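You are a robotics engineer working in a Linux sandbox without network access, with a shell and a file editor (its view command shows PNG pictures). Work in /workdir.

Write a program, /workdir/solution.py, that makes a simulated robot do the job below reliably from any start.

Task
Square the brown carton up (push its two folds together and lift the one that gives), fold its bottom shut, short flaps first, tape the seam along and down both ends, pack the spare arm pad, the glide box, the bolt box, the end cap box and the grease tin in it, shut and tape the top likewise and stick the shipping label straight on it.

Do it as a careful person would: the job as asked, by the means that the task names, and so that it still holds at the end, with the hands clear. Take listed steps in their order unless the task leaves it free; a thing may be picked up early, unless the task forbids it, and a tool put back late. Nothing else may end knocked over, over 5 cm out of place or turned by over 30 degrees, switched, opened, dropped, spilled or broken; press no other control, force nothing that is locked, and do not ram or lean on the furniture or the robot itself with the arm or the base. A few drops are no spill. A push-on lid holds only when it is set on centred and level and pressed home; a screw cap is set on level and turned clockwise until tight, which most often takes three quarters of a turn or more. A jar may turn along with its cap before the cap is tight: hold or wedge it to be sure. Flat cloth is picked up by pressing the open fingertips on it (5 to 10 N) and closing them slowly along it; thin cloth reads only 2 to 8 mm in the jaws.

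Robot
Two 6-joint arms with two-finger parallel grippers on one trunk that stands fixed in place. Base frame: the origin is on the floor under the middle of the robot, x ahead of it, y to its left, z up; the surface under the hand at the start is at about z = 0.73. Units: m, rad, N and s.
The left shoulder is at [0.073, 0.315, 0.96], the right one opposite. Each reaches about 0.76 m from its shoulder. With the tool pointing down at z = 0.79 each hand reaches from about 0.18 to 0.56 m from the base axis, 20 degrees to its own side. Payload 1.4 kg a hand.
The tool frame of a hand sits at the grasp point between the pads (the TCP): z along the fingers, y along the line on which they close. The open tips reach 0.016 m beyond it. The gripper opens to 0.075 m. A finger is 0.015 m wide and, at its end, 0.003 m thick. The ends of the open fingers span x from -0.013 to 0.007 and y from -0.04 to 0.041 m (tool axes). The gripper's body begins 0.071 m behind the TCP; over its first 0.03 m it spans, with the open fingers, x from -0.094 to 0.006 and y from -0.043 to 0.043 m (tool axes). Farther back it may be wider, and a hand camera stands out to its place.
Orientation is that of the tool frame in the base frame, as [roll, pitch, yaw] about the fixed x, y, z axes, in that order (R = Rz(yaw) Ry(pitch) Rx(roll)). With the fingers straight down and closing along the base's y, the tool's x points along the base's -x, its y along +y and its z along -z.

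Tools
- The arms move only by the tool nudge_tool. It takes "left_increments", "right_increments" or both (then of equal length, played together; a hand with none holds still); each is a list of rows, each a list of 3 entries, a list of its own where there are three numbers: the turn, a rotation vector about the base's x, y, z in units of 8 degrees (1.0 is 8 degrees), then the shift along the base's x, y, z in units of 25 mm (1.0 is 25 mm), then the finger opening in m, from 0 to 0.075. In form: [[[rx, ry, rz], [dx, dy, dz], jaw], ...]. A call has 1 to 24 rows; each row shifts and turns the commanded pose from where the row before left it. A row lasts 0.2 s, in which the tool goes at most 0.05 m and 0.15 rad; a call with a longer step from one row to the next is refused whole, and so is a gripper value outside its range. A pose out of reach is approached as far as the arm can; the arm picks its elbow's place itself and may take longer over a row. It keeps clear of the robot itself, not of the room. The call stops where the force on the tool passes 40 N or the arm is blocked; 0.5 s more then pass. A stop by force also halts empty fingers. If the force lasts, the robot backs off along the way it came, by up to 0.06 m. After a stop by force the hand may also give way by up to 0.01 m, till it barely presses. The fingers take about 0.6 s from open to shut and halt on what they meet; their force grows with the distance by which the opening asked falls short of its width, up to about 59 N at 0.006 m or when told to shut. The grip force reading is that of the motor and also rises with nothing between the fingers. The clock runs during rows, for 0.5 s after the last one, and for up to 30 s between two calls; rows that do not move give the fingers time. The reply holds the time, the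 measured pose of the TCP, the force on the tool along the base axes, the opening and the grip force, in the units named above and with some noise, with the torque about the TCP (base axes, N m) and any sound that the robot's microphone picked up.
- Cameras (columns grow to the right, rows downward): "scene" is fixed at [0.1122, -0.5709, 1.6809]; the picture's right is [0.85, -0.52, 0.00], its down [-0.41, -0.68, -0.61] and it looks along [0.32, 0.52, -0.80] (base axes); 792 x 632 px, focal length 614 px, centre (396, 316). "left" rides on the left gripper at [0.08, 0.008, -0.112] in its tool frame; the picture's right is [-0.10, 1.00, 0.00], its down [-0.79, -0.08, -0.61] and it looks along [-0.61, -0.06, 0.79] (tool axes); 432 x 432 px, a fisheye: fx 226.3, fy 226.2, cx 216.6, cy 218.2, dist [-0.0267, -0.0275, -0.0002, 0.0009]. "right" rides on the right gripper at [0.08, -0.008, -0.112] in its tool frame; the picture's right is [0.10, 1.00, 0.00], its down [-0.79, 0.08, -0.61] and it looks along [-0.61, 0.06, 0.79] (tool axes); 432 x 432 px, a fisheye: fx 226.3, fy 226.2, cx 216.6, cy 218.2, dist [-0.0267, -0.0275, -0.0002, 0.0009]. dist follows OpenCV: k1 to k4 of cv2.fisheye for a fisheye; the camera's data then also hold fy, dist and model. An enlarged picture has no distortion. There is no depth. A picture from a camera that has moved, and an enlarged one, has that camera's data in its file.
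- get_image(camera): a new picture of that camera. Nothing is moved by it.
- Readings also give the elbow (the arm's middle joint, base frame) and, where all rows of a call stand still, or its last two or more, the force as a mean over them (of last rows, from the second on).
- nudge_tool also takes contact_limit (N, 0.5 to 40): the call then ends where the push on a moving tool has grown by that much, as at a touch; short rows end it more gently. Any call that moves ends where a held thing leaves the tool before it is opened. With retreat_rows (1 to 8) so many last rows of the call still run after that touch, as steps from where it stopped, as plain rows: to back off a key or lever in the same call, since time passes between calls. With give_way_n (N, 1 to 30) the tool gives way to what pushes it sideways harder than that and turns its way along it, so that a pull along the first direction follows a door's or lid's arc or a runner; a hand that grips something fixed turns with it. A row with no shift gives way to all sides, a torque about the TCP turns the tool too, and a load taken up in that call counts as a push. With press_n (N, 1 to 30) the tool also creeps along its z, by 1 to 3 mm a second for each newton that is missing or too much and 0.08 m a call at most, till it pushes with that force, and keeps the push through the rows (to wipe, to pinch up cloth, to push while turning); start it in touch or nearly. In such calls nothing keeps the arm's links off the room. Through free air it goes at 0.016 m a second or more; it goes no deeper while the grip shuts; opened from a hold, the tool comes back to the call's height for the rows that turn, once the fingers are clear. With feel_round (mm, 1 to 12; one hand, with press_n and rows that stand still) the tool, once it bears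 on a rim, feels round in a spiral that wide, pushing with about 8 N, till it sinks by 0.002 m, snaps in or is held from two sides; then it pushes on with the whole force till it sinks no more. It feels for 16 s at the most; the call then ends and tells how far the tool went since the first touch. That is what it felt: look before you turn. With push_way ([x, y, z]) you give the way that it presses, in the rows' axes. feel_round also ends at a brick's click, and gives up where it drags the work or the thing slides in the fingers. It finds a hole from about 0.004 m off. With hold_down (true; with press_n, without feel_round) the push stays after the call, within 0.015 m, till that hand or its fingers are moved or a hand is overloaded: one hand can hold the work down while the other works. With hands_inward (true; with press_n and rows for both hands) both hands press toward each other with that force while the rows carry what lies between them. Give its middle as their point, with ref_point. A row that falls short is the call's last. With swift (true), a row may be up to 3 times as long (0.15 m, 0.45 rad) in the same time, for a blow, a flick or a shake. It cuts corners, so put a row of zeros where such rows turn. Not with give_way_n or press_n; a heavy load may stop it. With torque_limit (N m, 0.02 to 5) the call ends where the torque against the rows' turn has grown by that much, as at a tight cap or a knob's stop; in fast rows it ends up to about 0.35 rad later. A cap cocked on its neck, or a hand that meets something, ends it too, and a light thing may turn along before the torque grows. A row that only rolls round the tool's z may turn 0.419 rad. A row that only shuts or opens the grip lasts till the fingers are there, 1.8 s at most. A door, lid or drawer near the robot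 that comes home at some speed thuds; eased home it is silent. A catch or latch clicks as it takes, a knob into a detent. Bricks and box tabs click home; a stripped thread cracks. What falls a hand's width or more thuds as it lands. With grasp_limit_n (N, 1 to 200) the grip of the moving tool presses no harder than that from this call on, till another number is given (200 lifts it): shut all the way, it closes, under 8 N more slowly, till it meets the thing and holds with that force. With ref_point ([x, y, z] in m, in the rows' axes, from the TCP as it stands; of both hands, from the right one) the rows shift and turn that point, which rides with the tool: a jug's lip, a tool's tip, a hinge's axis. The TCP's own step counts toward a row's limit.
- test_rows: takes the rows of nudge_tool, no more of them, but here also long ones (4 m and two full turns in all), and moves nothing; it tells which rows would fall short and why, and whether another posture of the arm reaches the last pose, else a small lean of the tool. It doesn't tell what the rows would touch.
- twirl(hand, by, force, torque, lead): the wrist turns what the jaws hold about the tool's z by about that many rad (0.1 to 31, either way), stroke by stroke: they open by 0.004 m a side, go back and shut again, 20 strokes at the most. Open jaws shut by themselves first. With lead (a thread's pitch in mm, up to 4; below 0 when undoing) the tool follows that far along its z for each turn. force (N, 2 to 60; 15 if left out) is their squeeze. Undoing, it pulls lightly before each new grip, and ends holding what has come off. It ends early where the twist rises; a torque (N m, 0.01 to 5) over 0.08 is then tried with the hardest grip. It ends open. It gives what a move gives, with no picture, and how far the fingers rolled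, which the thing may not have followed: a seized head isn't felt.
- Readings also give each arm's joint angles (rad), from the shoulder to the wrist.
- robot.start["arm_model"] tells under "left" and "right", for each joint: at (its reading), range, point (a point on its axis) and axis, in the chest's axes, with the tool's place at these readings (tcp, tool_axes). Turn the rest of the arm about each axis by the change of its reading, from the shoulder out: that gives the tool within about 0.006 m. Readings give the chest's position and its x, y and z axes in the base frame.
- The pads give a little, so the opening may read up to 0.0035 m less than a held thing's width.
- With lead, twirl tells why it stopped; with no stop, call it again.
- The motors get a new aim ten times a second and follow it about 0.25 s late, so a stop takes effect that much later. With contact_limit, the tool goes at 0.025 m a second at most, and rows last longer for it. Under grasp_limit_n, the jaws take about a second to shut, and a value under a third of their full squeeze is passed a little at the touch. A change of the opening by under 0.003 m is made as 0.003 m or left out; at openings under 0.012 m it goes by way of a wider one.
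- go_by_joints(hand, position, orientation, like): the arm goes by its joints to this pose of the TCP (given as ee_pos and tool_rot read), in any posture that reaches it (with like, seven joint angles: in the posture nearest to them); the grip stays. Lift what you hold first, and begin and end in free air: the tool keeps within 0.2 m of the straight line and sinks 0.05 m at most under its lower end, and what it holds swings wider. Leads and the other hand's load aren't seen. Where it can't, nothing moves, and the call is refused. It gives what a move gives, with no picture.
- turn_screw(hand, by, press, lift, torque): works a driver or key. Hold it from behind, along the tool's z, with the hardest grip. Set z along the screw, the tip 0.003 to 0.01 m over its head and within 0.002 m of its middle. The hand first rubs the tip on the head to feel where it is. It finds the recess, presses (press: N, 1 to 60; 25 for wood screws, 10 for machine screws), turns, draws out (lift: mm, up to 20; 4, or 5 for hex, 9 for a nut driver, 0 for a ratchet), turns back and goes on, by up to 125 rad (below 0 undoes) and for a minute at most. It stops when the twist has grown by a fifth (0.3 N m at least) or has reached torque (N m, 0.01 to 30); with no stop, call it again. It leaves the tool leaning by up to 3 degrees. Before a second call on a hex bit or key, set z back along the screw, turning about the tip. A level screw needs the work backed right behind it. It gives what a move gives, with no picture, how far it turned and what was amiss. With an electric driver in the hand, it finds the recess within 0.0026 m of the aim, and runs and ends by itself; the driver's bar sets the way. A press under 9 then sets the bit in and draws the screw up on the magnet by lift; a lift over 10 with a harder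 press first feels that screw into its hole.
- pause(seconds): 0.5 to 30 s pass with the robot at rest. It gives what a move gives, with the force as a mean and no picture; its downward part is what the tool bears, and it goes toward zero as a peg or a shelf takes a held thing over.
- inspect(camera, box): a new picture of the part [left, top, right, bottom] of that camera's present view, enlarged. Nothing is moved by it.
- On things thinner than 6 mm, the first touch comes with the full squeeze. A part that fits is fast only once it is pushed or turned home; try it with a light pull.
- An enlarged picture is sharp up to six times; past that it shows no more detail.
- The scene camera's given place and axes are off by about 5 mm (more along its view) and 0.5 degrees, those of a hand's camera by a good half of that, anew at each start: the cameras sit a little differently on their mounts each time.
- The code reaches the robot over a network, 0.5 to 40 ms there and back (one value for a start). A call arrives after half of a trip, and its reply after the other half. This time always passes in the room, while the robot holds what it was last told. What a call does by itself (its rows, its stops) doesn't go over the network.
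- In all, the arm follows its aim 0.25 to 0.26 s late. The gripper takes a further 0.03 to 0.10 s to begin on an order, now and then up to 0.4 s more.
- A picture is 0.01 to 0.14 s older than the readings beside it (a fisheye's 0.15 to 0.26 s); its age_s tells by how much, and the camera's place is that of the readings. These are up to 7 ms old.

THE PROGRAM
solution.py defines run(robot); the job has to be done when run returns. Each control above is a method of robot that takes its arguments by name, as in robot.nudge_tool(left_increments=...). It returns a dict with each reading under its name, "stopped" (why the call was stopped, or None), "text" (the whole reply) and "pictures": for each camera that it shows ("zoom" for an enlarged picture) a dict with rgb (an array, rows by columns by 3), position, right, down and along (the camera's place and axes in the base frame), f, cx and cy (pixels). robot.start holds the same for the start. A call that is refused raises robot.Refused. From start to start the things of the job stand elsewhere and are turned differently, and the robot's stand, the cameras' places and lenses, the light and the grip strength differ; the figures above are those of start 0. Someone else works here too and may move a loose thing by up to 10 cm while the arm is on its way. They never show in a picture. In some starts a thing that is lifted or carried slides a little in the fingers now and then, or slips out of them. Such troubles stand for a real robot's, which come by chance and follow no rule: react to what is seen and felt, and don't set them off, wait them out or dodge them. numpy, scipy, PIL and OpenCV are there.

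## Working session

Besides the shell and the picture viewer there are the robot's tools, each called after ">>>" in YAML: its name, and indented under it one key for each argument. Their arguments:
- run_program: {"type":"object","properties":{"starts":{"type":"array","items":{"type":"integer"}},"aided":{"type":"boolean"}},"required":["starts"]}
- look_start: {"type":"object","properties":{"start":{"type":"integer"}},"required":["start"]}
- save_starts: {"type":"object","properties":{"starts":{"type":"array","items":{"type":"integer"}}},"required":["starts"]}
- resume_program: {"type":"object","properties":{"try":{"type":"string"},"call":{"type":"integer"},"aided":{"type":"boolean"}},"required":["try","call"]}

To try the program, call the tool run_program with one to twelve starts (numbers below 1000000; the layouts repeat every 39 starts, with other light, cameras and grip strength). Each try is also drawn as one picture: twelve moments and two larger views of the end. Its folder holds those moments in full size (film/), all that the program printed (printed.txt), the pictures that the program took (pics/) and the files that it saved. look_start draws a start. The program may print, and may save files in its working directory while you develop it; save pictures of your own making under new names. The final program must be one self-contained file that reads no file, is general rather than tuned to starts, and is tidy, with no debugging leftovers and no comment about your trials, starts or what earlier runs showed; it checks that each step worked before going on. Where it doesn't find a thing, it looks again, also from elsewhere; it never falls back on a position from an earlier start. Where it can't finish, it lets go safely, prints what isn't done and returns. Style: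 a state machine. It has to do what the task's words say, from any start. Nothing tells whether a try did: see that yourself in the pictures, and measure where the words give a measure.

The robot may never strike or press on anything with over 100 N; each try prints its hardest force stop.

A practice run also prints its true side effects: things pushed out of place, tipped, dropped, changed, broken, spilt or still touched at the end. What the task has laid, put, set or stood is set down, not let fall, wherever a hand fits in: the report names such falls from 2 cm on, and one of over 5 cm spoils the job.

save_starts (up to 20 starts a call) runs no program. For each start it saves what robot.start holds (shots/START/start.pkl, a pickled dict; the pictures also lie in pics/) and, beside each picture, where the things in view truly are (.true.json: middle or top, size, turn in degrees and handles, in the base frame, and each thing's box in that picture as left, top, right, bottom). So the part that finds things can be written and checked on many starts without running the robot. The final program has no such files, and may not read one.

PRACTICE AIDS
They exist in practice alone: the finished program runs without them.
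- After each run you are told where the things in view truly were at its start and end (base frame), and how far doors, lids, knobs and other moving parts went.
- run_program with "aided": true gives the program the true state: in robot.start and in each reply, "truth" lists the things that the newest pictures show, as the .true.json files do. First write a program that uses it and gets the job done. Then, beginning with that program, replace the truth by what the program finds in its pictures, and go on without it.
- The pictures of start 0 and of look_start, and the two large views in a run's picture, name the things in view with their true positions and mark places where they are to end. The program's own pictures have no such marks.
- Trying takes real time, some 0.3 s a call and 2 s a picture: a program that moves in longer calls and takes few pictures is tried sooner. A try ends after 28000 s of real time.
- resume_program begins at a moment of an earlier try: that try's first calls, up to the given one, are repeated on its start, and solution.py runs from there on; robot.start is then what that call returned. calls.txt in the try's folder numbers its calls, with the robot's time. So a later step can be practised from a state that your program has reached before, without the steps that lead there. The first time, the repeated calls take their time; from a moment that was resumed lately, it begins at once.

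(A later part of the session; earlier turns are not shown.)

>>> run_program:
  starts: [0,1,2,7,13,18]
  aided: true

```text
start 0: the program ran to its end; ended at 1330 s after 981 calls; force stops 0; side effects: none; picture: runs/081_start0/film.png
truly, at the start (base frame, m): spare arm pad middle [0.39, 0.377, 0.754], turned 89.0 degrees; brown carton inside top [0.437, 0.059, 0.818], turned -85.0 degrees; glide box middle [0.599, 0.334, 0.761], turned 89.0 degrees; bolt box middle [0.504, 0.33, 0.757], turned 89.0 degrees; end cap box middle [0.601, 0.429, 0.759], turned 179.0 degrees; grease tin middle [0.496, 0.426, 0.757], turned 89.0 degrees; shipping label middle [0.524, -0.477, 0.817], turned -91.0 degrees; packing board middle [0.511, -0.407, 0.736], turned -91.0 degrees; red tape gun middle [0.506, -0.321, 0.771], turned -1.0 degrees; label feeder middle [0.55, -0.477, 0.779], turned -91.0 degrees; brown carton back bottom flap middle [0.402, -0.114, 0.742], turned to 0.0 degrees (shut 90.0, open 0.0); teal work t-shirt middle [0.477, 0.672, 0.774], its own corners (two of the hem, then the upper outer ends) [[0.383, 0.664, 0.734], [0.488, 0.692, 0.732], [0.397, 0.544, 0.742], [0.408, 0.732, 0.731]], the middle of its top edge [0.588, 0.64, 0.734], 12% lying open; order board middle [0.485, 0.376, 0.736], turned 89.0 degrees; brown carton back wall middle [0.496, -0.106, 0.742], turned to 178.0 degrees (shut 90.0, open 0.0)
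truly, at the end (base frame, m): brown carton middle [0.496, -0.085, 0.782], turned -174.0 degrees; shipping label middle [0.483, -0.047, 0.835], turned -85.0 degrees; order board middle [0.472, 0.373, 0.736], turned 89.0 degrees; label feeder middle [0.55, -0.477, 0.779], turned -91.0 degrees; packing board middle [0.511, -0.407, 0.736], turned -91.0 degrees; red tape gun middle [0.505, -0.32, 0.771], turned -1.0 degrees; teal work t-shirt middle [0.477, 0.672, 0.774], its own corners (two of the hem, then the upper outer ends) [[0.383, 0.664, 0.734], [0.488, 0.692, 0.732], [0.397, 0.544, 0.742], [0.408, 0.732, 0.731]], the middle of its top edge [0.588, 0.64, 0.734], 12% lying open; brown carton back wall middle [0.474, 0.087, 0.782], turned to 91.2 degrees (shut 90.0, open 0.0); brown carton front top flap middle [0.491, -0.042, 0.833], turned to 90.3 degrees (shut 90.0, open 0.0); brown carton back top flap middle [0.478, 0.044, 0.833], turned to 90.3 degrees (shut 90.0, open 0.0)
truly, parts that move: brown carton back bottom flap turns from 90 (shut) to 0 (open) degrees: 0 at the start, -1.5 to 90.4 on the way, 90 at the end; brown carton back wall turns from 90 (shut) to 0 (open) degrees: 178 at the start, 45 to 178 on the way, 91.2 at the end; brown carton left bottom flap turns from 90 (shut) to 0 (open) degrees: 0 at the start, 0 to 152.5 on the way, 89.7 at the end; brown carton left wall turns from 90 (shut) to 0 (open) degrees: 2 at the start, 2 to 95.3 on the way, 88.8 at the end; brown carton front bottom flap turns from 90 (shut) to 0 (open) degrees: 0 at the start, -1.3 to 90.5 on the way, 90 at the end; brown carton right bottom flap turns from 90 (shut) to 0 (open) degrees: -0 at the start, -1.2 to 154.1 on the way, 89.7 at the end; brown carton left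 top flap turns from 90 (shut) to 0 (open) degrees: 0 at the start, -0.1 to 141.2 on the way, 90.3 at the end; brown carton front top flap turns from 90 (shut) to 0 (open) degrees: 0 at the start, 0 to 90.4 on the way, 90.3 at the end
tape: the tape didn't stick all the way
tape: the tape didn't stick all the way
The job is done.

start 1: the program ran to its end; ended at 1370 s after 1055 calls; force stops 0; side effects: none; picture: runs/081_start1/film.png
truly, at the start (base frame, m): brown carton middle [0.439, 0.037, 0.732], turned -100.0 degrees; spare arm pad middle [0.496, 0.353, 0.754], turned 81.0 degrees; brown carton inside top [0.395, 0.045, 0.818], turned -100.0 degrees; glide box middle [0.698, 0.281, 0.761], turned 81.0 degrees; bolt box middle [0.603, 0.29, 0.757], turned 81.0 degrees; end cap box middle [0.712, 0.375, 0.759], turned 171.0 degrees; grease tin middle [0.608, 0.386, 0.757], turned 81.0 degrees; shipping label middle [0.539, -0.485, 0.817], turned -83.0 degrees; red tape gun middle [0.499, -0.333, 0.771], turned 7.0 degrees; packing board middle [0.516, -0.417, 0.736], turned -83.0 degrees; label feeder middle [0.565, -0.482, 0.779], turned -83.0 degrees; brown carton right bottom flap middle [0.314, -0.148, 0.735], turned to -0.0 degrees (shut 90.0, open 0.0); teal work t-shirt middle [0.477, 0.623, 0.774], its own corners (two of the hem, then the upper outer ends) [[0.383, 0.614, 0.734], [0.487, 0.642, 0.732], [0.396, 0.494, 0.742], [0.408, 0.682, 0.731]], the middle of its top edge [0.587, 0.59, 0.734], 12% lying open; brown carton back bottom flap middle [0.316, -0.113, 0.742], turned to 0.0 degrees (shut 90.0, open 0.0); brown carton back wall middle [0.408, -0.13, 0.742], turned to 178.0 degrees (shut 90.0, open 0.0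); brown carton back top flap middle [0.501, -0.147, 0.742], turned to 0.0 degrees (shut 90.0, open 0.0)
truly, at the end (base frame, m): brown carton middle [0.421, -0.127, 0.782], turned 139.0 degrees; shipping label middle [0.539, -0.485, 0.817], turned -83.0 degrees; red tape gun middle [0.383, -0.46, 0.771], turned 44.0 degrees; packing board middle [0.516, -0.417, 0.736], turned -83.0 degrees; label feeder middle [0.565, -0.482, 0.779], turned -83.0 degrees; teal work t-shirt middle [0.477, 0.623, 0.774], its own corners (two of the hem, then the upper outer ends) [[0.383, 0.614, 0.734], [0.487, 0.642, 0.732], [0.396, 0.494, 0.742], [0.408, 0.682, 0.731]], the middle of its top edge [0.587, 0.59, 0.734], 12% lying open; brown carton front top flap middle [0.449, -0.095, 0.833], turned to 90.3 degrees (shut 90.0, open 0.0); order board middle [0.601, 0.341, 0.736], turned 82.0 degrees; brown carton left top flap middle [0.535, -0.113, 0.828], turned to 91.5 degrees (shut 90.0, open 0.0); brown carton left wall middle [0.568, -0.141, 0.782], turned to 88.6 degrees (shut 90.0, open 0.0)
truly, parts that move: brown carton right bottom flap turns from 90 (shut) to 0 (open) degrees: -0 at the start, -0.8 to 152.4 on the way, 89.7 at the end; brown carton back bottom flap turns from 90 (shut) to 0 (open) degrees: 0 at the start, -1.7 to 90.4 on the way, 90 at the end; brown carton back wall turns from 90 (shut) to 0 (open) degrees: 178 at the start, 45 to 178 on the way, 91.4 at the end; brown carton back top flap turns from 90 (shut) to 0 (open) degrees: 0 at the start, -2 to 90.4 on the way, 90.4 at the end; brown carton right wall turns from 90 (shut) to 0 (open) degrees: 2 at the start, 2 to 135 on the way, 88.6 at the end; brown carton left bottom flap turns from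 90 (shut) to 0 (open) degrees: 0 at the start, -0.4 to 151.8 on the way, 89.7 at the end; brown carton left wall turns from 90 (shut) to 0 (open) degrees: 2 at the start, 2 to 96.2 on the way, 88.6 at the end; brown carton front bottom flap turns from 90 (shut) to 0 (open) degrees: 0 at the start, -3.3 to 90.4 on the way, 90 at the end
fetch_board: the order board didn't follow
return_board: the order board didn't follow
tape: the tape didn't stick all the way
tape: the tape didn't stick all the way
tape: the tape didn't stick all the way
tape: the tape didn't stick all the way
Not done: tape the top, put the tape gun back, stick the label on.

start 2: the program ran to its end; ended at 1589 s after 1211 calls; force stops 0; side effects: none; picture: runs/081_start2/film.png
truly, at the start (base frame, m): brown carton middle [0.418, 0.022, 0.732], turned -82.0 degrees; spare arm pad middle [0.763, 0.298, 0.754], turned -86.0 degrees; brown carton inside top [0.374, 0.016, 0.818], turned -82.0 degrees; glide box middle [0.551, 0.322, 0.761], turned -86.0 degrees; bolt box middle [0.645, 0.334, 0.757], turned -86.0 degrees; end cap box middle [0.558, 0.227, 0.759], turned 4.0 degrees; grease tin middle [0.662, 0.24, 0.757], turned -86.0 degrees; shipping label middle [0.533, -0.491, 0.817], turned -86.0 degrees; brown carton back bottom flap middle [0.347, -0.159, 0.742], turned to 0.0 degrees (shut 90.0, open 0.0); brown carton back wall middle [0.44, -0.146, 0.742], turned to 178.0 degrees (shut 90.0, open 0.0); brown carton front bottom flap middle [0.325, 0.01, 0.732], turned to 0.0 degrees (shut 90.0, open 0.0); brown carton left bottom flap middle [0.324, 0.045, 0.739], turned to 0.0 degrees (shut 90.0, open 0.0); teal work t-shirt middle [0.477, 0.622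, 0.774], its own corners (two of the hem, then the upper outer ends) [[0.383, 0.614, 0.734], [0.488, 0.642, 0.732], [0.397, 0.494, 0.742], [0.408, 0.682, 0.731]], the middle of its top edge [0.588, 0.59, 0.734], 12% lying open; brown carton left wall middle [0.413, 0.057, 0.739], turned to 2.0 degrees (shut 90.0, open 0.0); brown carton back top flap middle [0.533, -0.134, 0.742], turned to 0.0 degrees (shut 90.0, open 0.0); brown carton front top flap middle [0.511, 0.035, 0.732], turned to 0.0 degrees (shut 90.0, open 0.0)
truly, at the end (base frame, m): brown carton middle [0.49, -0.139, 0.782], turned -174.0 degrees; shipping label middle [0.481, -0.09, 0.835], turned -87.0 degrees; red tape gun middle [0.5, -0.336, 0.771], turned 5.0 degrees; packing board middle [0.513, -0.423, 0.736], turned -85.0 degrees; label feeder middle [0.559, -0.49, 0.779], turned -85.0 degrees; teal work t-shirt middle [0.477, 0.622, 0.774], its own corners (two of the hem, then the upper outer ends) [[0.383, 0.614, 0.734], [0.488, 0.642, 0.732], [0.397, 0.494, 0.742], [0.408, 0.682, 0.731]], the middle of its top edge [0.588, 0.59, 0.734], 12% lying open; brown carton front top flap middle [0.486, -0.096, 0.833], turned to 90.3 degrees (shut 90.0, open 0.0); brown carton right top flap middle [0.401, -0.059, 0.827], turned to 93.4 degrees (shut 90.0, open 0.0); brown carton right wall middle [0.359, -0.064, 0.782], turned to 88.7 degrees (shut 90.0, open 0.0)
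truly, parts that move: brown carton back bottom flap turns from 90 (shut) to 0 (open) degrees: 0 at the start, -0.7 to 90.4 on the way, 90 at the end; brown carton back wall turns from 90 (shut) to 0 (open) degrees: 178 at the start, 45 to 178 on the way, 91.3 at the end; brown carton front bottom flap turns from 90 (shut) to 0 (open) degrees: 0 at the start, -0.6 to 90.4 on the way, 90 at the end; brown carton left bottom flap turns from 90 (shut) to 0 (open) degrees: 0 at the start, -1.9 to 152.9 on the way, 89.7 at the end; brown carton left wall turns from 90 (shut) to 0 (open) degrees: 2 at the start, 2 to 135 on the way, 88.7 at the end; brown carton back top flap turns from 90 (shut) to 0 (open) degrees: 0 at the start, -1.6 to 90.4 on the way, 90.3 at the end; brown carton front top flap turns from 90 (shut) to 0 (open) degrees: 0 at the start, 0 to 90.4 on the way, 90.3 at the end; brown carton right bottom flap turns from 90 (shut) to 0 (open) degrees: -0 at the start, -0.4 to 152 on the way, 89.7 at the end
tape: the tape didn't stick all the way
tape: the tape didn't stick all the way
tape: the tape didn't stick all the way
tape: the tape didn't stick all the way
The job is done.

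start 7: the program ran to its end; ended at 260 s after 217 calls; force stops 0; side effects: none; picture: runs/081_start7/film.png
truly, at the start (base frame, m): spare arm pad middle [0.51, 0.264, 0.754], turned -94.0 degrees; brown carton inside top [0.335, -0.021, 0.818], turned -65.0 degrees; glide box middle [0.303, 0.317, 0.761], turned -94.0 degrees; bolt box middle [0.398, 0.316, 0.757], turned -94.0 degrees; end cap box middle [0.297, 0.222, 0.759], turned -4.0 degrees; grease tin middle [0.402, 0.22, 0.757], turned -94.0 degrees; shipping label middle [0.425, -0.549, 0.817], turned -89.0 degrees; brown carton front bottom flap middle [0.291, -0.042, 0.732], turned to 0.0 degrees (shut 90.0, open 0.0); brown carton left bottom flap middle [0.279, -0.008, 0.739], turned to 0.0 degrees (shut 90.0, open 0.0); brown carton left wall middle [0.361, 0.03, 0.739], turned to 2.0 degrees (shut 90.0, open 0.0); brown carton back bottom flap middle [0.363, -0.195, 0.742], turned to 0.0 degrees (shut 90.0, open 0.0); brown carton left top flap middle [0.442, 0.069, 0.739], turned to 0.0 degrees (shut 90.0, open 0.0); order board middle [0.415, 0.27, 0.736], turned -94.0 degrees; brown carton right bottom flap middle [0.382, -0.225, 0.735], turned to -0.0 degrees (shut 90.0, open 0.0); brown carton back wall middle [0.448, -0.155, 0.742], turned to 178.0 degrees (shut 90.0, open 0.0); brown carton front top flap middle [0.46, 0.039, 0.732], turned to 0.0 degrees (shut 90.0, open 0.0)
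truly, at the end (base frame, m): brown carton middle [0.493, -0.032, 0.732], turned -84.0 degrees; spare arm pad middle [0.51, 0.264, 0.754], turned -94.0 degrees; brown carton inside top [0.449, -0.037, 0.818], turned -84.0 degrees; glide box middle [0.303, 0.317, 0.761], turned -94.0 degrees; bolt box middle [0.398, 0.316, 0.757], turned -94.0 degrees; end cap box middle [0.297, 0.222, 0.759], turned -4.0 degrees; grease tin middle [0.402, 0.22, 0.757], turned -94.0 degrees; shipping label middle [0.425, -0.549, 0.817], turned -89.0 degrees; brown carton left bottom flap middle [0.394, 0.059, 0.817], turned to 0.2 degrees (shut 90.0, open 0.0); brown carton right bottom flap middle [0.418, -0.183, 0.815], turned to 0.0 degrees (shut 90.0, open 0.0); brown carton back bottom flap middle [0.404, -0.083, 0.899], turned to 1.6 degrees (shut 90.0, open 0.0); brown carton left wall middle [0.483, 0.068, 0.817], turned to 75.8 degrees (shut 90.0, open 0.0); brown carton front bottom flap middle [0.4, -0.042, 0.732], turned to 0.4 degrees (shut 90.0, open 0.0); brown carton right wall middle [0.508, -0.174, 0.816], turned to 75.8 degrees (shut 90.0, open 0.0); brown carton back wall middle [0.498, -0.074, 0.9], turned to 104.2 degrees (shut 90.0, open 0.0); brown carton left top flap middle [0.573, 0.077, 0.817], turned to 0.2 degrees (shut 90.0, open 0.0)
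truly, parts that move: brown carton front bottom flap turns from 90 (shut) to 0 (open) degrees: 0 at the start, 0 to 0.4 on the way, 0.4 at the end; brown carton left bottom flap turns from 90 (shut) to 0 (open) degrees: 0 at the start, 0 to 0.2 on the way, 0.2 at the end; brown carton left wall turns from 90 (shut) to 0 (open) degrees: 2 at the start, 2 to 135 on the way, 75.8 at the end; brown carton back bottom flap turns from 90 (shut) to 0 (open) degrees: 0 at the start, 0 to 1.6 on the way, 1.6 at the end; brown carton left top flap turns from 90 (shut) to 0 (open) degrees: 0 at the start, 0 to 0.2 on the way, 0.2 at the end; brown carton right bottom flap turns from 90 (shut) to 0 (open) degrees: -0 at the start, -0 to -0 on the way, 0 at the end; brown carton back wall turns from 90 (shut) to 0 (open) degrees: 178 at the start, 45 to 178 on the way, 104.2 at the end; brown carton front top flap turns from 90 (shut) to 0 (open) degrees: 0 at the start, 0 to 0.6 on the way, 0.6 at the end
squeeze: the carton didn't give
stand_up: a hand fell short of its place
recover: a hand fell short of its place
recover: a hand fell short of its place
recover: a hand fell short of its place
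recover: a hand fell short of its place
give_up: a hand fell short of its place
Not done: fold the bottom shut, tape the bottom, pack the spare arm pad, pack the glide box, pack the bolt box, pack the end cap box, pack the grease tin, put the order board back, fold the top shut, tape the top, put the tape gun back, stick the label on.

start 13: the program ran to its end; ended at 1536 s after 1177 calls; force stops 0; side effects: none; picture: runs/081_start13/film.png
truly, at the start (base frame, m): brown carton middle [0.421, -0.042, 0.732], turned -89.0 degrees; spare arm pad middle [0.422, 0.282, 0.754], turned 93.0 degrees; brown carton inside top [0.376, -0.043, 0.818], turned -89.0 degrees; glide box middle [0.634, 0.255, 0.761], turned 93.0 degrees; bolt box middle [0.539, 0.244, 0.757], turned 93.0 degrees; end cap box middle [0.628, 0.349, 0.759], turned -177.0 degrees; grease tin middle [0.524, 0.338, 0.757], turned 93.0 degrees; shipping label middle [0.517, -0.55, 0.817], turned -91.0 degrees; brown carton back bottom flap middle [0.33, -0.213, 0.742], turned to 0.0 degrees (shut 90.0, open 0.0); brown carton front bottom flap middle [0.327, -0.044, 0.732], turned to 0.0 degrees (shut 90.0, open 0.0); brown carton left bottom flap middle [0.331, -0.008, 0.739], turned to 0.0 degrees (shut 90.0, open 0.0); teal work t-shirt middle [0.477, 0.572, 0.774], its own corners (two of the hem, then the upper outer ends) [[0.383, 0.564, 0.734], [0.488, 0.592, 0.732], [0.397, 0.444, 0.742], [0.408, 0.632, 0.731]], the middle of its top edge [0.588, 0.54, 0.734], 12% lying open; brown carton back wall middle [0.423, -0.212, 0.742], turned to 178.0 degrees (shut 90.0, open 0.0); brown carton left wall middle [0.42, -0.007, 0.739], turned to 2.0 degrees (shut 90.0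, open 0.0); brown carton back top flap middle [0.517, -0.211, 0.742], turned to 0.0 degrees (shut 90.0, open 0.0); brown carton front top flap middle [0.515, -0.041, 0.732], turned to 0.0 degrees (shut 90.0, open 0.0)
truly, at the end (base frame, m): brown carton middle [0.494, -0.141, 0.782], turned -177.0 degrees; shipping label middle [0.489, -0.097, 0.835], turned -89.0 degrees; red tape gun middle [0.503, -0.397, 0.771], turned 0.0 degrees; teal work t-shirt middle [0.477, 0.572, 0.774], its own corners (two of the hem, then the upper outer ends) [[0.383, 0.564, 0.734], [0.488, 0.592, 0.732], [0.397, 0.444, 0.742], [0.408, 0.632, 0.731]], the middle of its top edge [0.588, 0.54, 0.734], 12% lying open; packing board middle [0.507, -0.482, 0.736], turned -90.0 degrees; label feeder middle [0.547, -0.552, 0.779], turned -90.0 degrees; order board middle [0.516, 0.284, 0.736], turned 93.0 degrees; brown carton front top flap middle [0.492, -0.098, 0.833], turned to 90.2 degrees (shut 90.0, open 0.0); brown carton right top flap middle [0.409, -0.058, 0.828], turned to 91.4 degrees (shut 90.0, open 0.0); brown carton right wall middle [0.366, -0.061, 0.782], turned to 88.7 degrees (shut 90.0, open 0.0)
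truly, parts that move: brown carton back bottom flap turns from 90 (shut) to 0 (open) degrees: 0 at the start, -0.8 to 90.3 on the way, 90 at the end; brown carton front bottom flap turns from 90 (shut) to 0 (open) degrees: 0 at the start, -0.8 to 90.4 on the way, 90 at the end; brown carton left bottom flap turns from 90 (shut) to 0 (open) degrees: 0 at the start, 0 to 149.8 on the way, 89.7 at the end; brown carton back wall turns from 90 (shut) to 0 (open) degrees: 178 at the start, 45 to 178 on the way, 91.3 at the end; brown carton left wall turns from 90 (shut) to 0 (open) degrees: 2 at the start, 2 to 96 on the way, 88.7 at the end; brown carton back top flap turns from 90 (shut) to 0 (open) degrees: 0 at the start, -2.2 to 90.3 on the way, 90.3 at the end; brown carton front top flap turns from 90 (shut) to 0 (open) degrees: 0 at the start, -1.4 to 90.4 on the way, 90.2 at the end; brown carton left top flap turns from 90 (shut) to 0 (open) degrees: 0 at the start, 0 to 141.1 on the way, 90 at the end
squeeze: the carton didn't give
fetch_board: the order board didn't follow
fetch_board: the order board didn't follow
tape: the tape didn't stick all the way
tape: the tape didn't stick all the way
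tape: the tape didn't stick all the way
The job is done.

start 18: the program ran to its end; ended at 1166 s after 846 calls; force stops 0; side effects: none; picture: runs/081_start18/film.png
truly, at the start (base frame, m): brown carton middle [0.422, 0.003, 0.732], turned -58.0 degrees; spare arm pad middle [0.556, 0.267, 0.754], turned -96.0 degrees; brown carton inside top [0.385, -0.021, 0.818], turned -58.0 degrees; glide box middle [0.351, 0.328, 0.761], turned -96.0 degrees; bolt box middle [0.446, 0.324, 0.757], turned -96.0 degrees; end cap box middle [0.341, 0.234, 0.759], turned -6.0 degrees; grease tin middle [0.446, 0.228, 0.757], turned -96.0 degrees; shipping label middle [0.485, -0.565, 0.817], turned -90.0 degrees; brown carton front bottom flap middle [0.343, -0.047, 0.732], turned to 0.0 degrees (shut 90.0, open 0.0); brown carton left bottom flap middle [0.328, -0.015, 0.739], turned to 0.0 degrees (shut 90.0, open 0.0); brown carton back bottom flap middle [0.434, -0.19, 0.742], turned to 0.0 degrees (shut 90.0, open 0.0); brown carton left wall middle [0.404, 0.033, 0.739], turned to 2.0 degrees (shut 90.0, open 0.0); brown carton right bottom flap middle [0.456, -0.218, 0.735], turned to -0.0 degrees (shut 90.0, open 0.0); brown carton back wall middle [0.513, -0.14, 0.742], turned to 178.0 degrees (shut 90.0, open 0.0); brown carton right wall middle [0.532, -0.17, 0.735], turned to 2.0 degrees (shut 90.0, open 0.0); teal work t-shirt middle [0.427, 0.573, 0.774], its own corners (two of the hem, then the upper outer ends) [[0.333, 0.564, 0.734], [0.437, 0.592, 0.732], [0.346, 0.444, 0.742], [0.358, 0.632, 0.731]], the middle of its top edge [0.537, 0.54, 0.734], 12% lying open
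truly, at the end (base frame, m): brown carton middle [0.491, -0.148, 0.782], turned -175.0 degrees; shipping label middle [0.487, -0.105, 0.835], turned -88.0 degrees; red tape gun middle [0.463, -0.41, 0.771], turned 1.0 degrees; teal work t-shirt middle [0.427, 0.573, 0.774], its own corners (two of the hem, then the upper outer ends) [[0.333, 0.564, 0.734], [0.437, 0.592, 0.732], [0.346, 0.444, 0.742], [0.358, 0.632, 0.731]], the middle of its top edge [0.537, 0.54, 0.734], 12% lying open; packing board middle [0.471, -0.496, 0.736], turned -90.0 degrees; label feeder middle [0.512, -0.566, 0.779], turned -90.0 degrees; order board middle [0.461, 0.277, 0.736], turned -96.0 degrees; brown carton front top flap middle [0.488, -0.105, 0.833], turned to 90.3 degrees (shut 90.0, open 0.0); brown carton right top flap middle [0.403, -0.068, 0.826], turned to 94.3 degrees (shut 90.0, open 0.0); brown carton right wall middle [0.36, -0.072, 0.782], turned to 88.6 degrees (shut 90.0, open 0.0); brown carton front bottom flap middle [0.488, -0.105, 0.732], turned to 90.0 degrees (shut 90.0, open 0.0)
truly, parts that move: brown carton front bottom flap turns from 90 (shut) to 0 (open) degrees: 0 at the start, -2.2 to 90.4 on the way, 90 at the end; brown carton left bottom flap turns from 90 (shut) to 0 (open) degrees: 0 at the start, -0.1 to 153.5 on the way, 89.7 at the end; brown carton back bottom flap turns from 90 (shut) to 0 (open) degrees: 0 at the start, -1.5 to 90.4 on the way, 90 at the end; brown carton left wall turns from 90 (shut) to 0 (open) degrees: 2 at the start, 2 to 119.4 on the way, 88.6 at the end; brown carton right bottom flap turns from 90 (shut) to 0 (open) degrees: -0 at the start, -1.5 to 153.6 on the way, 89.7 at the end; brown carton back wall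 turns from 90 (shut) to 0 (open) degrees: 178 at the start, 45 to 178 on the way, 91.4 at the end; brown carton right wall turns from 90 (shut) to 0 (open) degrees: 2 at the start, 2 to 135 on the way, 88.6 at the end; brown carton left top flap turns from 90 (shut) to 0 (open) degrees: 0 at the start, 0 to 141.1 on the way, 90.8 at the end
tape: the tape didn't stick all the way
The job is done.
```

```bash
cd /workdir; for n in 0 1 2 13 18; do echo "-- $n"; grep -E 'taped|== tape|== turn_over|rss' runs/081_start$n/log.txt | cut -c1-80 | tr '\n' ';'; echo; done; awk '/== tape/{c++} c==1' runs/081_start2/log.txt | grep -E 'roll|held|taped' | cut -c1-130 | head -60
```

```text
-- 0
23 == turn_gun t=28 rss 297;219 == tape t=314;305 taped rips 16 snaps [-5];332 == tape t=453;411 taped rips 18 snaps [2];429 == turn_over t=570;699 == tape t=966;776 taped rips 18 snaps [-41 -37 0];802 == tape t=1092;879 taped rips 19 snaps [-1 0];981 == None t=1330 rss 297;
-- 1
23 == turn_gun t=28 rss 302;217 == tape t=305;296 taped rips 17 snaps [1];314 == turn_over t=426;644 == tape t=875;722 taped rips 19 snaps [-37 -1 0];749 == tape t=1002;827 taped rips 18 snaps [-37 -1 1];854 == tape t=1124;932 taped rips 19 snaps [-46 -1 1];959 == tape t=1247;1036 taped rips 20 snaps [-40 -1 1];1055 == None t=1370 rss 302;
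-- 2
23 == turn_gun t=28 rss 296;220 == tape t=316;305 taped rips 15 snaps [-5];331 == tape t=455;415 taped rips 15 snaps [-5];442 == tape t=589;519 taped rips 14 snaps [-21 1];546 == tape t=715;624 taped rips 18 snaps [1];642 == turn_over t=832;916 == tape t=1219;1002 taped rips 16 snaps [-40 -5];1029 == tape t=1358;1106 taped rips 19 snaps [-1 0];1211 == None t=1588 rss 296;
-- 13
23 == turn_gun t=29 rss 301;268 == tape t=355;347 taped rips 17 snaps [2];364 == turn_over t=479;685 == tape t=928;763 taped rips 19 snaps [-11 -1 1];789 == tape t=1056;867 taped rips 14 snaps [-41 -7 2];894 == tape t=1183;973 taped rips 16 snaps [-40 -37 -6 2];999 == tape t=1309;1077 taped rips 17 snaps [2];1177 == None t=1536 rss 301;
-- 18
23 == turn_gun t=30 rss 302;219 == tape t=319;299 taped rips 17 snaps [1];317 == turn_over t=444;559 == tape t=800;638 taped rips 21 snaps [-40 -1 0];665 == tape t=931;742 taped rips 19 snaps [-1 0];846 == None t=1166 rss 302;
238 held met [0.58] moved [ 0.9 -1. 1.5] turned [ 0.5 -1.2 -0.4] gun at 0.597 -0.173 1.024 -12 err 2.8 1.0 2.3 mm -18.9 deg
244 held met [0.49] moved [ 0.3 -0.4 -3.4] turned [-0.1 -1. 0.1] gun at 0.597 -0.174 1.027 10 err 2.2 -0.7 1.6 mm 4.6 deg
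248   roll at [ -1. -137. 0.] steer 1 F [ 1.2 3.1 -1.7] extra -0.04 heard 
249   roll at [ -1. -133. -0.] steer 1 F [ 0.8 5.9 -0.6] extra 0.11 heard rip
250   roll at [ -1. -132. 6.] steer 2 F [0.1 6. 0. ] extra 0.12 heard 
251   roll at [ 0. -131. 17.] steer 1 F [-0.1 6. 0.1] extra 0.16 heard rip
252   roll at [ -0. -131. 26.] steer 2 F [-0.1 6. 0.3] extra 0.17 heard 
253   roll at [ 1. -131. 37.] steer 1 F [-0.3 5.9 0.4] extra 0.20 heard rip
254   roll at [ 0. -131. 45.] steer 1 F [-0.7 6. 0.7] extra 0.18 heard 
255   roll at [ -0. -133. 55.] steer 1 F [-0.2 0.9 -0.5] extra 0.05 heard 
256   roll at [ 3. -130. 67.] steer 0 F [-0. -0. -0.9] extra 0.00 heard 
257   roll at [ 1. -113. 70.] steer -1 F [-0.4 -0.2 -0.1] extra 0.00 heard 
258   roll at [ -5. -106. 62.] steer 2 F [ 0.7 0.6 -8.8] extra -0.36 heard rip
259   roll at [ -2. -97. 62.] steer 3 F [ 1.4 0.6 -9.2] extra -0.95 heard rip
260   roll at [ -2. -86. 62.] steer 4 F [ 1.4 0.6 -8.3] extra -1.00 heard 
261   roll at [ -2. -75. 62.] steer 5 F [ 1.3 0.6 -8.1] extra -1.00 heard rip
262   roll at [ -1. -65. 62.] steer 6 F [ 1.4 0.6 -8.3] extra -1.00 heard 
263   roll at [ -2. -55. 62.] steer 7 F [ 1.6 0.7 -8.7] extra -1.00 heard rip
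264   roll at [ -1. -44. 62.] steer 7 F [ 1.3 0.6 -8.3] extra -1.00 heard 
265   roll at [ -1. -33. 62.] steer 7 F [ 1.4 0.6 -8.5] extra -1.00 heard rip
266   roll at [ 1. -23. 62.] steer 7 F [ 0.9 0.5 -7.9] extra -0.94 heard 
267   roll at [ 1. -12. 63.] steer 6 F [ 0.4 0.5 -7.4] extra -0.63 heard rip
268   roll at [ 1. -3. 62.] steer 6 F [-0.1 0.7 -6.9] extra -0.08 heard 
273 held met [0.42 0.39 0.43 0.15 0.07] moved [-0. -0.2 2.7] turned [ 0. 1.2 -0.2] gun at 0.457 -0.059 1.076 -55 err 1.3 1.2 -1.5 
276   roll at [-3. 13. 61.] steer 8 F [ 1.2 0.3 -9. ] extra -0.47 heard rip
277   roll at [ 0. 26. 62.] steer 7 F [ 1.1 -0.1 -8.5] extra -0.63 heard rip
278   roll at [ 0. 34. 62.] steer 7 F [ 1.4 -0. -8.5] extra -0.79 heard 
279   roll at [ 1. 43. 62.] steer 7 F [ 0.7 0.1 -7.3] extra -0.39 heard rip
280   roll at [ 1. 54. 62.] steer 6 F [ 0. 0.2 -6.9] extra 0.20 heard 
281   roll at [-0. 67. 62.] steer 6 F [ 0.7 -0.1 -7.8] extra 0.37 heard rip
282   roll at [ 4. 73. 60.] steer 4 F [-2. 1.4 -5.1] extra 1.79 heard 
283   roll at [ 6. 84. 60.] steer 1 F [-1.3 1.2 -7.9] extra 1.84 heard rip
284   roll at [ 5. 95. 60.] steer -1 F [-3.1 2.3 -5.7] extra 2.90 heard 
285   roll at [ 4. 109. 60.] steer -3 F [-0.7 0.9 -9.6] extra 2.09 heard rip
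286   roll at [-24. 137. 9.] steer 9 F [ 0.7 -0.9 -4.6] extra 3.93 heard 
287   roll at [ 12. 116. 64.] steer 3 F [-0.3 -0.6 0.1] extra 0.00 heard 
288   roll at [ -1. 130. 61.] steer 3 F [-0.6 0.2 1. ] extra 0.00 heard 
289   roll at [ 4. 142. 54.] steer 1 F [ 0.1 -0.4 0.2] extra 0.00 heard 
290   roll at [ 3. 141. 47.] steer -1 F [-0.1 -0.1 0.3] extra 0.00 heard 
291   roll at [ -8. 123. 58.] steer 3 F [ 0.7 -2.3 -0.8] extra 0.33 heard 
292   roll at [-20. 93. 67.] steer 13 F [-0.9 -1.4 -0.4] extra 2.27 heard 
293   roll at [-26. 71. 66.] steer 26 F [-0.6 -1.9 -0.7] extra 3.01 heard snap
294   roll at [-29. 52. 66.] steer 30 F [ 0. -2. -2.] extra 3.01 heard 
295   roll at [-28. 47. 65.] steer 30 F [ 0.2 -1.6 -2.6] extra 3.01 heard 
296   roll at [-26. 45. 64.] steer 30 F [ 0.2 -2.2 -4.1] extra 3.01 heard 
297   roll at [-27. 39. 63.] steer 30 F [-0.4 -2.1 -5.5] extra 3.01 heard 
298   roll at [-17. 47. 62.] steer 30 F [ 1.9 -2.1 -8.7] extra 1.47 heard rip
299   roll at [-10. 47. 61.] steer 30 F [ 2. -2.1 -9.1] extra 1.45 heard 
300   roll at [-1. 44. 61.] steer 30 F [ 1.7 -1.5 -9.5] extra 1.77 heard 
301   roll at [ 4. 42. 61.] steer 28 F [ 2.6 -1.8 -10.1] extra 1.62 heard 
302   roll at [13. 43. 61.] steer 21 F [ 2.3 -1. -9.5] extra 2.02 heard 
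303   roll at [21. 49. 62.] steer 11 F [ 1.9 -0.4 -8.1] extra 2.31 heard 
304   roll at [22. 54. 63.] steer 0 F [ 2.6 -0.9 -8.8] extra 2.06 heard 
305   roll at [20. 57. 63.] steer -10 F [ 4.3 -1.7 -10.1] extra 1.67 heard 
305 taped rips 15 snaps [-5]
306   roll at [-15. 157. 9.] steer -3 F [ 0.2 -0.3 0.5] extra 0.00 heard snap
322 held met [0.43 0.35 0.36 0.09 0.04] moved [ 0.5 -0.4 1.3] turned [ 0.1 -0. 0.2] gun at 0.376 -0.469 0.820 45 err 4.4 0.0 1.2 m
```

```bash
cd /workdir; tp(){ awk -v k=$2 '/== tape/{c++} c==k' runs/081_start$1/log.txt | grep -E 'roll|taped' | sed -e 's/   roll at//' -e 's/\.\([] ]\)/\1/g' -e 's/steer/s/;s/extra/e/;s/heard//' | sed -n "$3"; }; echo L1 top; tp 1 2 '1,14p;29,52p'; echo L0 top; tp 0 3 '1,14p'; echo L18 top; tp 18 2 '4,13p'; echo L1 third; tp 1 4 '1,12p'
```

```text
L1 top
672 [ 2 -139 6] s -1 F [ 1.4 3 -2.4] e 0.00  
673 [ 1 -135 5] s -1 F [ 1 5.7 -1.6] e 0.21  rip
674 [ -1 -133 12] s -1 F [ 0.5 5.9 -0.9] e 0.32  
675 [ -1 -132 21] s 0 F [ 0.4 6 -0.8] e 0.36  rip
676 [ -1 -132 29] s 0 F [ 0.5 6.1 -0.8] e 0.36  
677 [ -0 -132 41] s 0 F [ 0.8 6 -0.9] e 0.40  rip
678 [ 2 -128 57] s -1 F [ 0.7 5.7 -1.6] e 0.62  rip
679 [ -2 -102 65] s 0 F [ 0.4 -1.1 -2 ] e 0.50  
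680 [ -0 -130 71] s 0 F [ 0.6 -0.1 -0.9] e 0.00  
681 [ 3 -116 72] s -1 F [-0 -0.2 -0.2] e 0.00  
682 [ -8 -103 63] s 3 F [ 0.6 0.5 -8.5] e -0.23  snap, rip
683 [ -5 -93 63] s 5 F [ 0.3 0.6 -7.6] e 0.01  
684 [ -3 -85 63] s 7 F [ 1 0.7 -8.4] e -0.19  rip
685 [ -2 -75 63] s 8 F [ 1 0.7 -8.4] e -0.37  
707 [ 4 81 63] s 1 F [-0.6 0.9 -7.7] e 0.75  rip
708 [ 2 92 63] s -1 F [ 0.5 0.2 -9.5] e 0.07  
709 [ 1 100 63] s -1 F [-0.1 0.6 -8 ] e 0.08  
710 [ -0 112 63] s -1 F [-0 0.6 -7.7] e 0.24  rip
711 [ -3 108 67] s 0 F [-0.2 0.2 0.7] e 0.00  
712 [ -3 130 66] s 2 F [ 0 -0 0.5] e 0.00  
713 [ -2 137 53] s 3 F [-0 -0.1 0.1] e 0.00  
714 [ -1 137 47] s 3 F [ 0.3 -0.3 -0.1] e 0.00  
715 [ -3 132 43] s 4 F [ 0.1 -2.9 0.4] e 0.06  rip
716 [ -3 130 44] s 6 F [ 0.5 -6 -0.5] e -0.01  
717 [ -3 130 38] s 7 F [ 2.1 -7 -1.8] e -0.59  
718 [ 1 130 30] s 7 F [ 1.7 -6.3 -2 ] e -0.80  rip
719 [ 1 131 20] s 6 F [ 1.6 -6.2 -2.2] e -0.95  
720 [ 1 131 10] s 6 F [ 1.6 -6.1 -2.3] e -1.00  rip
721 [ -0 131 0] s 6 F [ 1.7 -5.8 -1.9] e -0.96  snap, rip
722 [ 4 131 5] s 3 F [ 1.1 -5.6 -2 ] e -0.28  snap, rip
722 taped rips 19 snaps [-37 -1 0]
723 [ 6 158 21] s 0 F [ 0.3 -0.5 -1.2] e 0.00  
L0 top
726 [ -0 -141 5] s 0 F [ 2 3.1 -2.4] e -0.04  
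727 [ 0 -137 5] s 0 F [ 1.5 5.9 -1.2] e 0.12  rip
728 [ -1 -136 14] s 0 F [ 1.1 6 -1.1] e 0.17  rip
729 [ -1 -135 21] s 1 F [ 0.9 6.1 -0.9] e 0.16  
730 [ -1 -135 33] s 2 F [ 1.3 6.1 -1.2] e 0.18  rip
731 [ -1 -135 40] s 2 F [ 1.2 6.1 -0.9] e 0.17  
732 [ -3 -71 62] s 4 F [-0.2 2.3 -1.3] e 2.07  rip, snap, rip
733 [ -4 -95 62] s 6 F [-0.6 -1.4 1 ] e 0.50  
734 [ 0 -124 67] s 5 F [ 0.8 -0.3 -0.1] e 0.00  
735 [ 7 -115 74] s 2 F [ 0.2 -0.2 0.2] e 0.00  
736 [ -7 -99 60] s 5 F [ 0.7 0.5 -8.1] e -0.01  snap, rip
737 [ -5 -90 60] s 8 F [ 1 0.6 -8.2] e -0.06  
738 [ -2 -79 61] s 9 F [ 1 0.5 -8.1] e -0.10  rip
739 [ -0 -71 60] s 9 F [ 0.8 0.6 -8.2] e -0.16  
L18 top
591 [ 0 -129 23] s -2 F [ 0.6 6 -2.1] e 0.60  
592 [ -0 -129 33] s -2 F [ 0.3 6.1 -1.7] e 0.63  
593 [ 0 -128 41] s -2 F [ 0.1 6.1 -1.5] e 0.64  rip
594 [ 3 -117 64] s -4 F [ 1.1 5.3 -4.1] e 1.16  rip
595 [ -8 -96 65] s 0 F [ 1 -1.1 -2.7] e 0.50  snap, rip
596 [ -3 -126 71] s 2 F [ 0.8 -0.2 -0.9] e 0.00  
597 [ 1 -114 72] s 1 F [ 1.6 -0.3 -2.4] e 0.00  
598 [ -7 -105 62] s 5 F [ 1.5 0.7 -9.6] e -0.79  rip
599 [ -5 -96 62] s 7 F [ 2.3 0.7 -9.6] e -1.00  rip
600 [ -2 -86 63] s 8 F [ 2.6 0.6 -9.6] e -1.00  
L1 third
881 [ 2 -140 0] s -1 F [ 0.7 3.1 -1.5] e -0.03  
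882 [ 1 -135 3] s -1 F [ 0.3 5.8 -0.8] e 0.13  rip, snap, rip
883 [ -1 -133 11] s -1 F [ 0.1 5.9 -0.5] e 0.20  
884 [ -1 -133 21] s 0 F [ 0.3 6 -0.5] e 0.23  rip
885 [ -1 -133 31] s 0 F [ 0.6 6 -0.8] e 0.26  
886 [ -0 -133 41] s 1 F [ 0.5 6.1 -0.6] e 0.27  rip
887 [ 2 -131 54] s -1 F [ 0.2 5.9 -0.7] e 0.38  
888 [ -4 -97 66] s 2 F [ 0.5 -1.2 -2.3] e 0.50  rip
889 [ -1 -125 70] s 2 F [ 0.4 -0.3 -0.4] e 0.00  
890 [ 4 -114 72] s 0 F [ 0.3 -0.2 -0.3] e 0.00  
891 [ -7 -101 63] s 4 F [ 0.1 0.6 -7.8] e 0.13  rip
892 [ -4 -93 63] s 6 F [ 0.7 0.6 -8.6] e -0.15  rip
```

```bash
cd /workdir; tp(){ awk -v k=$2 '/== tape/{c++} c==k' runs/081_start$1/log.txt | grep -E 'roll|taped' | sed -e 's/   roll at//' -e 's/\.\([] ]\)/\1/g' -e 's/steer/s/;s/extra/e/;s/heard//' | sed -n "$3"; }; echo L0 first; tp 0 1 '29,40p'; echo L2 2nd; tp 2 2 '27,39p'; echo L2 3rd; tp 2 3 '20,34p'; echo L13 top; tp 13 2 '26,36p';  echo L13 top2; tp 13 3 '28,41p'
```

```text
L0 first
283 [ 2 84 65] s 7 F [-0.2 0.4 -5.9] e 0.20  rip
284 [ 7 92 64] s 4 F [ 0.3 0.2 -8.4] e 0.07  
285 [ 6 101 65] s 0 F [-1.2 1.3 -6.5] e 0.82  rip
286 [ 5 114 64] s -2 F [-1 1.3 -7.2] e 1.18  
287 [ -1 112 67] s -2 F [ 0.3 -0.5 0 ] e 0.00  
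288 [ -4 133 63] s 0 F [ 0 -0.2 0.7] e 0.00  
289 [ 2 140 60] s -1 F [-0.3 0.3 1 ] e 0.00  
290 [ 1 139 50] s -1 F [-0.7 0.7 1.3] e 0.00  
291 [ -5 122 60] s 2 F [-0.3 -1.2 0.1] e 0.88  
292 [-18 95 71] s 11 F [-0.9 -1.6 -1 ] e 2.16  
293 [-26 72 67] s 24 F [-1.2 -0.8 -0.3] e 3.01  snap
294 [-27 53 67] s 30 F [-1 -0.4 -1.8] e 3.01  
L2 2nd
391 [ 1 68 62] s 4 F [ 2.3 -0.9 -9.4] e -1.00  rip
392 [ 2 77 61] s 3 F [ 1.1 -0.4 -7.2] e -0.54  
393 [ 2 85 61] s 2 F [ 0.5 -0 -7.1] e -0.03  rip
394 [ 2 97 61] s 1 F [ 0.7 -0.1 -7.5] e 0.27  
395 [ 2 108 61] s 0 F [ 1 -0.3 -8.2] e 0.23  rip
396 [ 3 117 61] s -2 F [-0.5 0.9 -6.4] e 1.04  
397 [ 1 112 68] s -2 F [-0.9 0.5 1.4] e 0.00  
398 [ -5 133 66] s 0 F [ 1.1 -0.8 -0.1] e 0.00  
399 [ 1 141 59] s 0 F [ 0.7 -0.5 -0 ] e 0.00  
400 [ -0 141 50] s 0 F [ 1.1 -0.7 -0.4] e 0.00  
401 [ -7 123 58] s 4 F [ 0.9 -2.4 -0.7] e 0.30  
402 [-21 91 68] s 14 F [-0.5 -1.6 -0.6] e 2.20  
403 [-27 69 66] s 28 F [-0.6 -1.2 -0.4] e 3.01  snap
L2 3rd
487 [ 0 -7 58] s 10 F [-0.1 0.9 -9.9] e 3.12  
488 [-0 3 58] s 10 F [ 0 1 -10.7] e 3.28  
496 [ 5 22 60] s 8 F [-0.5 -0.2 -7.3] e 0.42  
497 [ 1 32 61] s 8 F [-0 -0.1 -8.2] e 0.39  snap, rip
498 [ 0 39 61] s 7 F [ 0.4 -0 -8.7] e 0.12  
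499 [ 1 48 61] s 7 F [ 0.6 -0.1 -8.5] e -0.05  rip
500 [ 3 58 61] s 6 F [ 0 0 -7.6] e 0.20  
501 [ 3 67 61] s 4 F [-0.6 0.3 -7.2] e 0.64  rip
502 [ 1 80 61] s 3 F [ 1 -0.4 -9.2] e 0.12  
503 [ 4 84 60] s 2 F [-0.5 0.5 -7.2] e 0.53  rip
504 [ 4 93 60] s -1 F [-1.7 1.3 -6.6] e 1.21  
505 [ 2 106 59] s -1 F [-1 1.1 -7.4] e 1.50  rip
506 [ 2 116 59] s -2 F [-0.1 0.4 -9.1] e 0.99  
507 [ -2 112 64] s -1 F [ 0.4 -0.5 0.1] e 0.00  
508 [ -1 134 65] s -1 F [ 0.7 -0.9 -0.4] e 0.00  
L13 top
744 [ 0 54 64] s 3 F [-0 0.3 -6.7] e 0.33  
745 [ 6 62 64] s 0 F [-1.1 0.9 -6.5] e 1.07  rip
746 [ 5 75 63] s -2 F [-1.4 1.1 -7 ] e 1.57  
747 [ 4 87 63] s -4 F [-1.5 1.2 -7.4] e 1.87  rip
748 [ 4 99 63] s -6 F [-1.1 1 -8.3] e 1.70  
749 [ 3 111 64] s -8 F [-1.1 1 -8.1] e 1.65  rip
750 [-13 140 29] s -2 F [-0.2 -0.5 -4.6] e 3.44  
751 [ 5 123 63] s -4 F [-0.7 -0.8 0.8] e 0.00  snap
752 [ -6 132 64] s -1 F [ 0 -0.1 0.8] e 0.00  
753 [ -1 139 53] s 0 F [-0.6 0.3 0.6] e 0.00  
754 [ 1 141 47] s -1 F [-0 -0 0.5] e 0.00  
L13 top2
849 [ 4 69 60] s 3 F [-2.5 1.6 -5.9] e 1.53  
850 [ 2 82 60] s 1 F [-1.5 1.2 -7.9] e 3.08  
851 [ 3 95 60] s 0 F [-1.3 1.2 -9.6] e 3.75  
852 [ 3 106 61] s -2 F [-1.8 1.7 -9.6] e 4.03  
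853 [-33 137 4] s 15 F [ 0.3 -0.7 -5 ] e 4.03  
854 [ 18 115 70] s 6 F [ 1 -1.3 -0.9] e 0.00  
855 [ 5 132 66] s 3 F [-0.2 -0.2 0.4] e 0.00  
856 [ 5 140 56] s 1 F [-0.4 -0.2 -0 ] e 0.00  
857 [ -2 136 43] s 2 F [-0.6 0.2 0.5] e 0.00  
858 [ -8 126 45] s 6 F [ 0.1 -2.2 0.7] e 0.39  snap, rip
859 [ -6 123 46] s 9 F [ 0.8 -5.7 -0.7] e 0.13  
860 [ -2 123 38] s 10 F [ 1.1 -6.1 -1.1] e 0.06  
861 [ -3 124 25] s 11 F [ 1.1 -6.2 -1.1] e -0.09  rip
862 [ -1 124 15] s 12 F [ 1.1 -6.1 -1.2] e -0.18  
```

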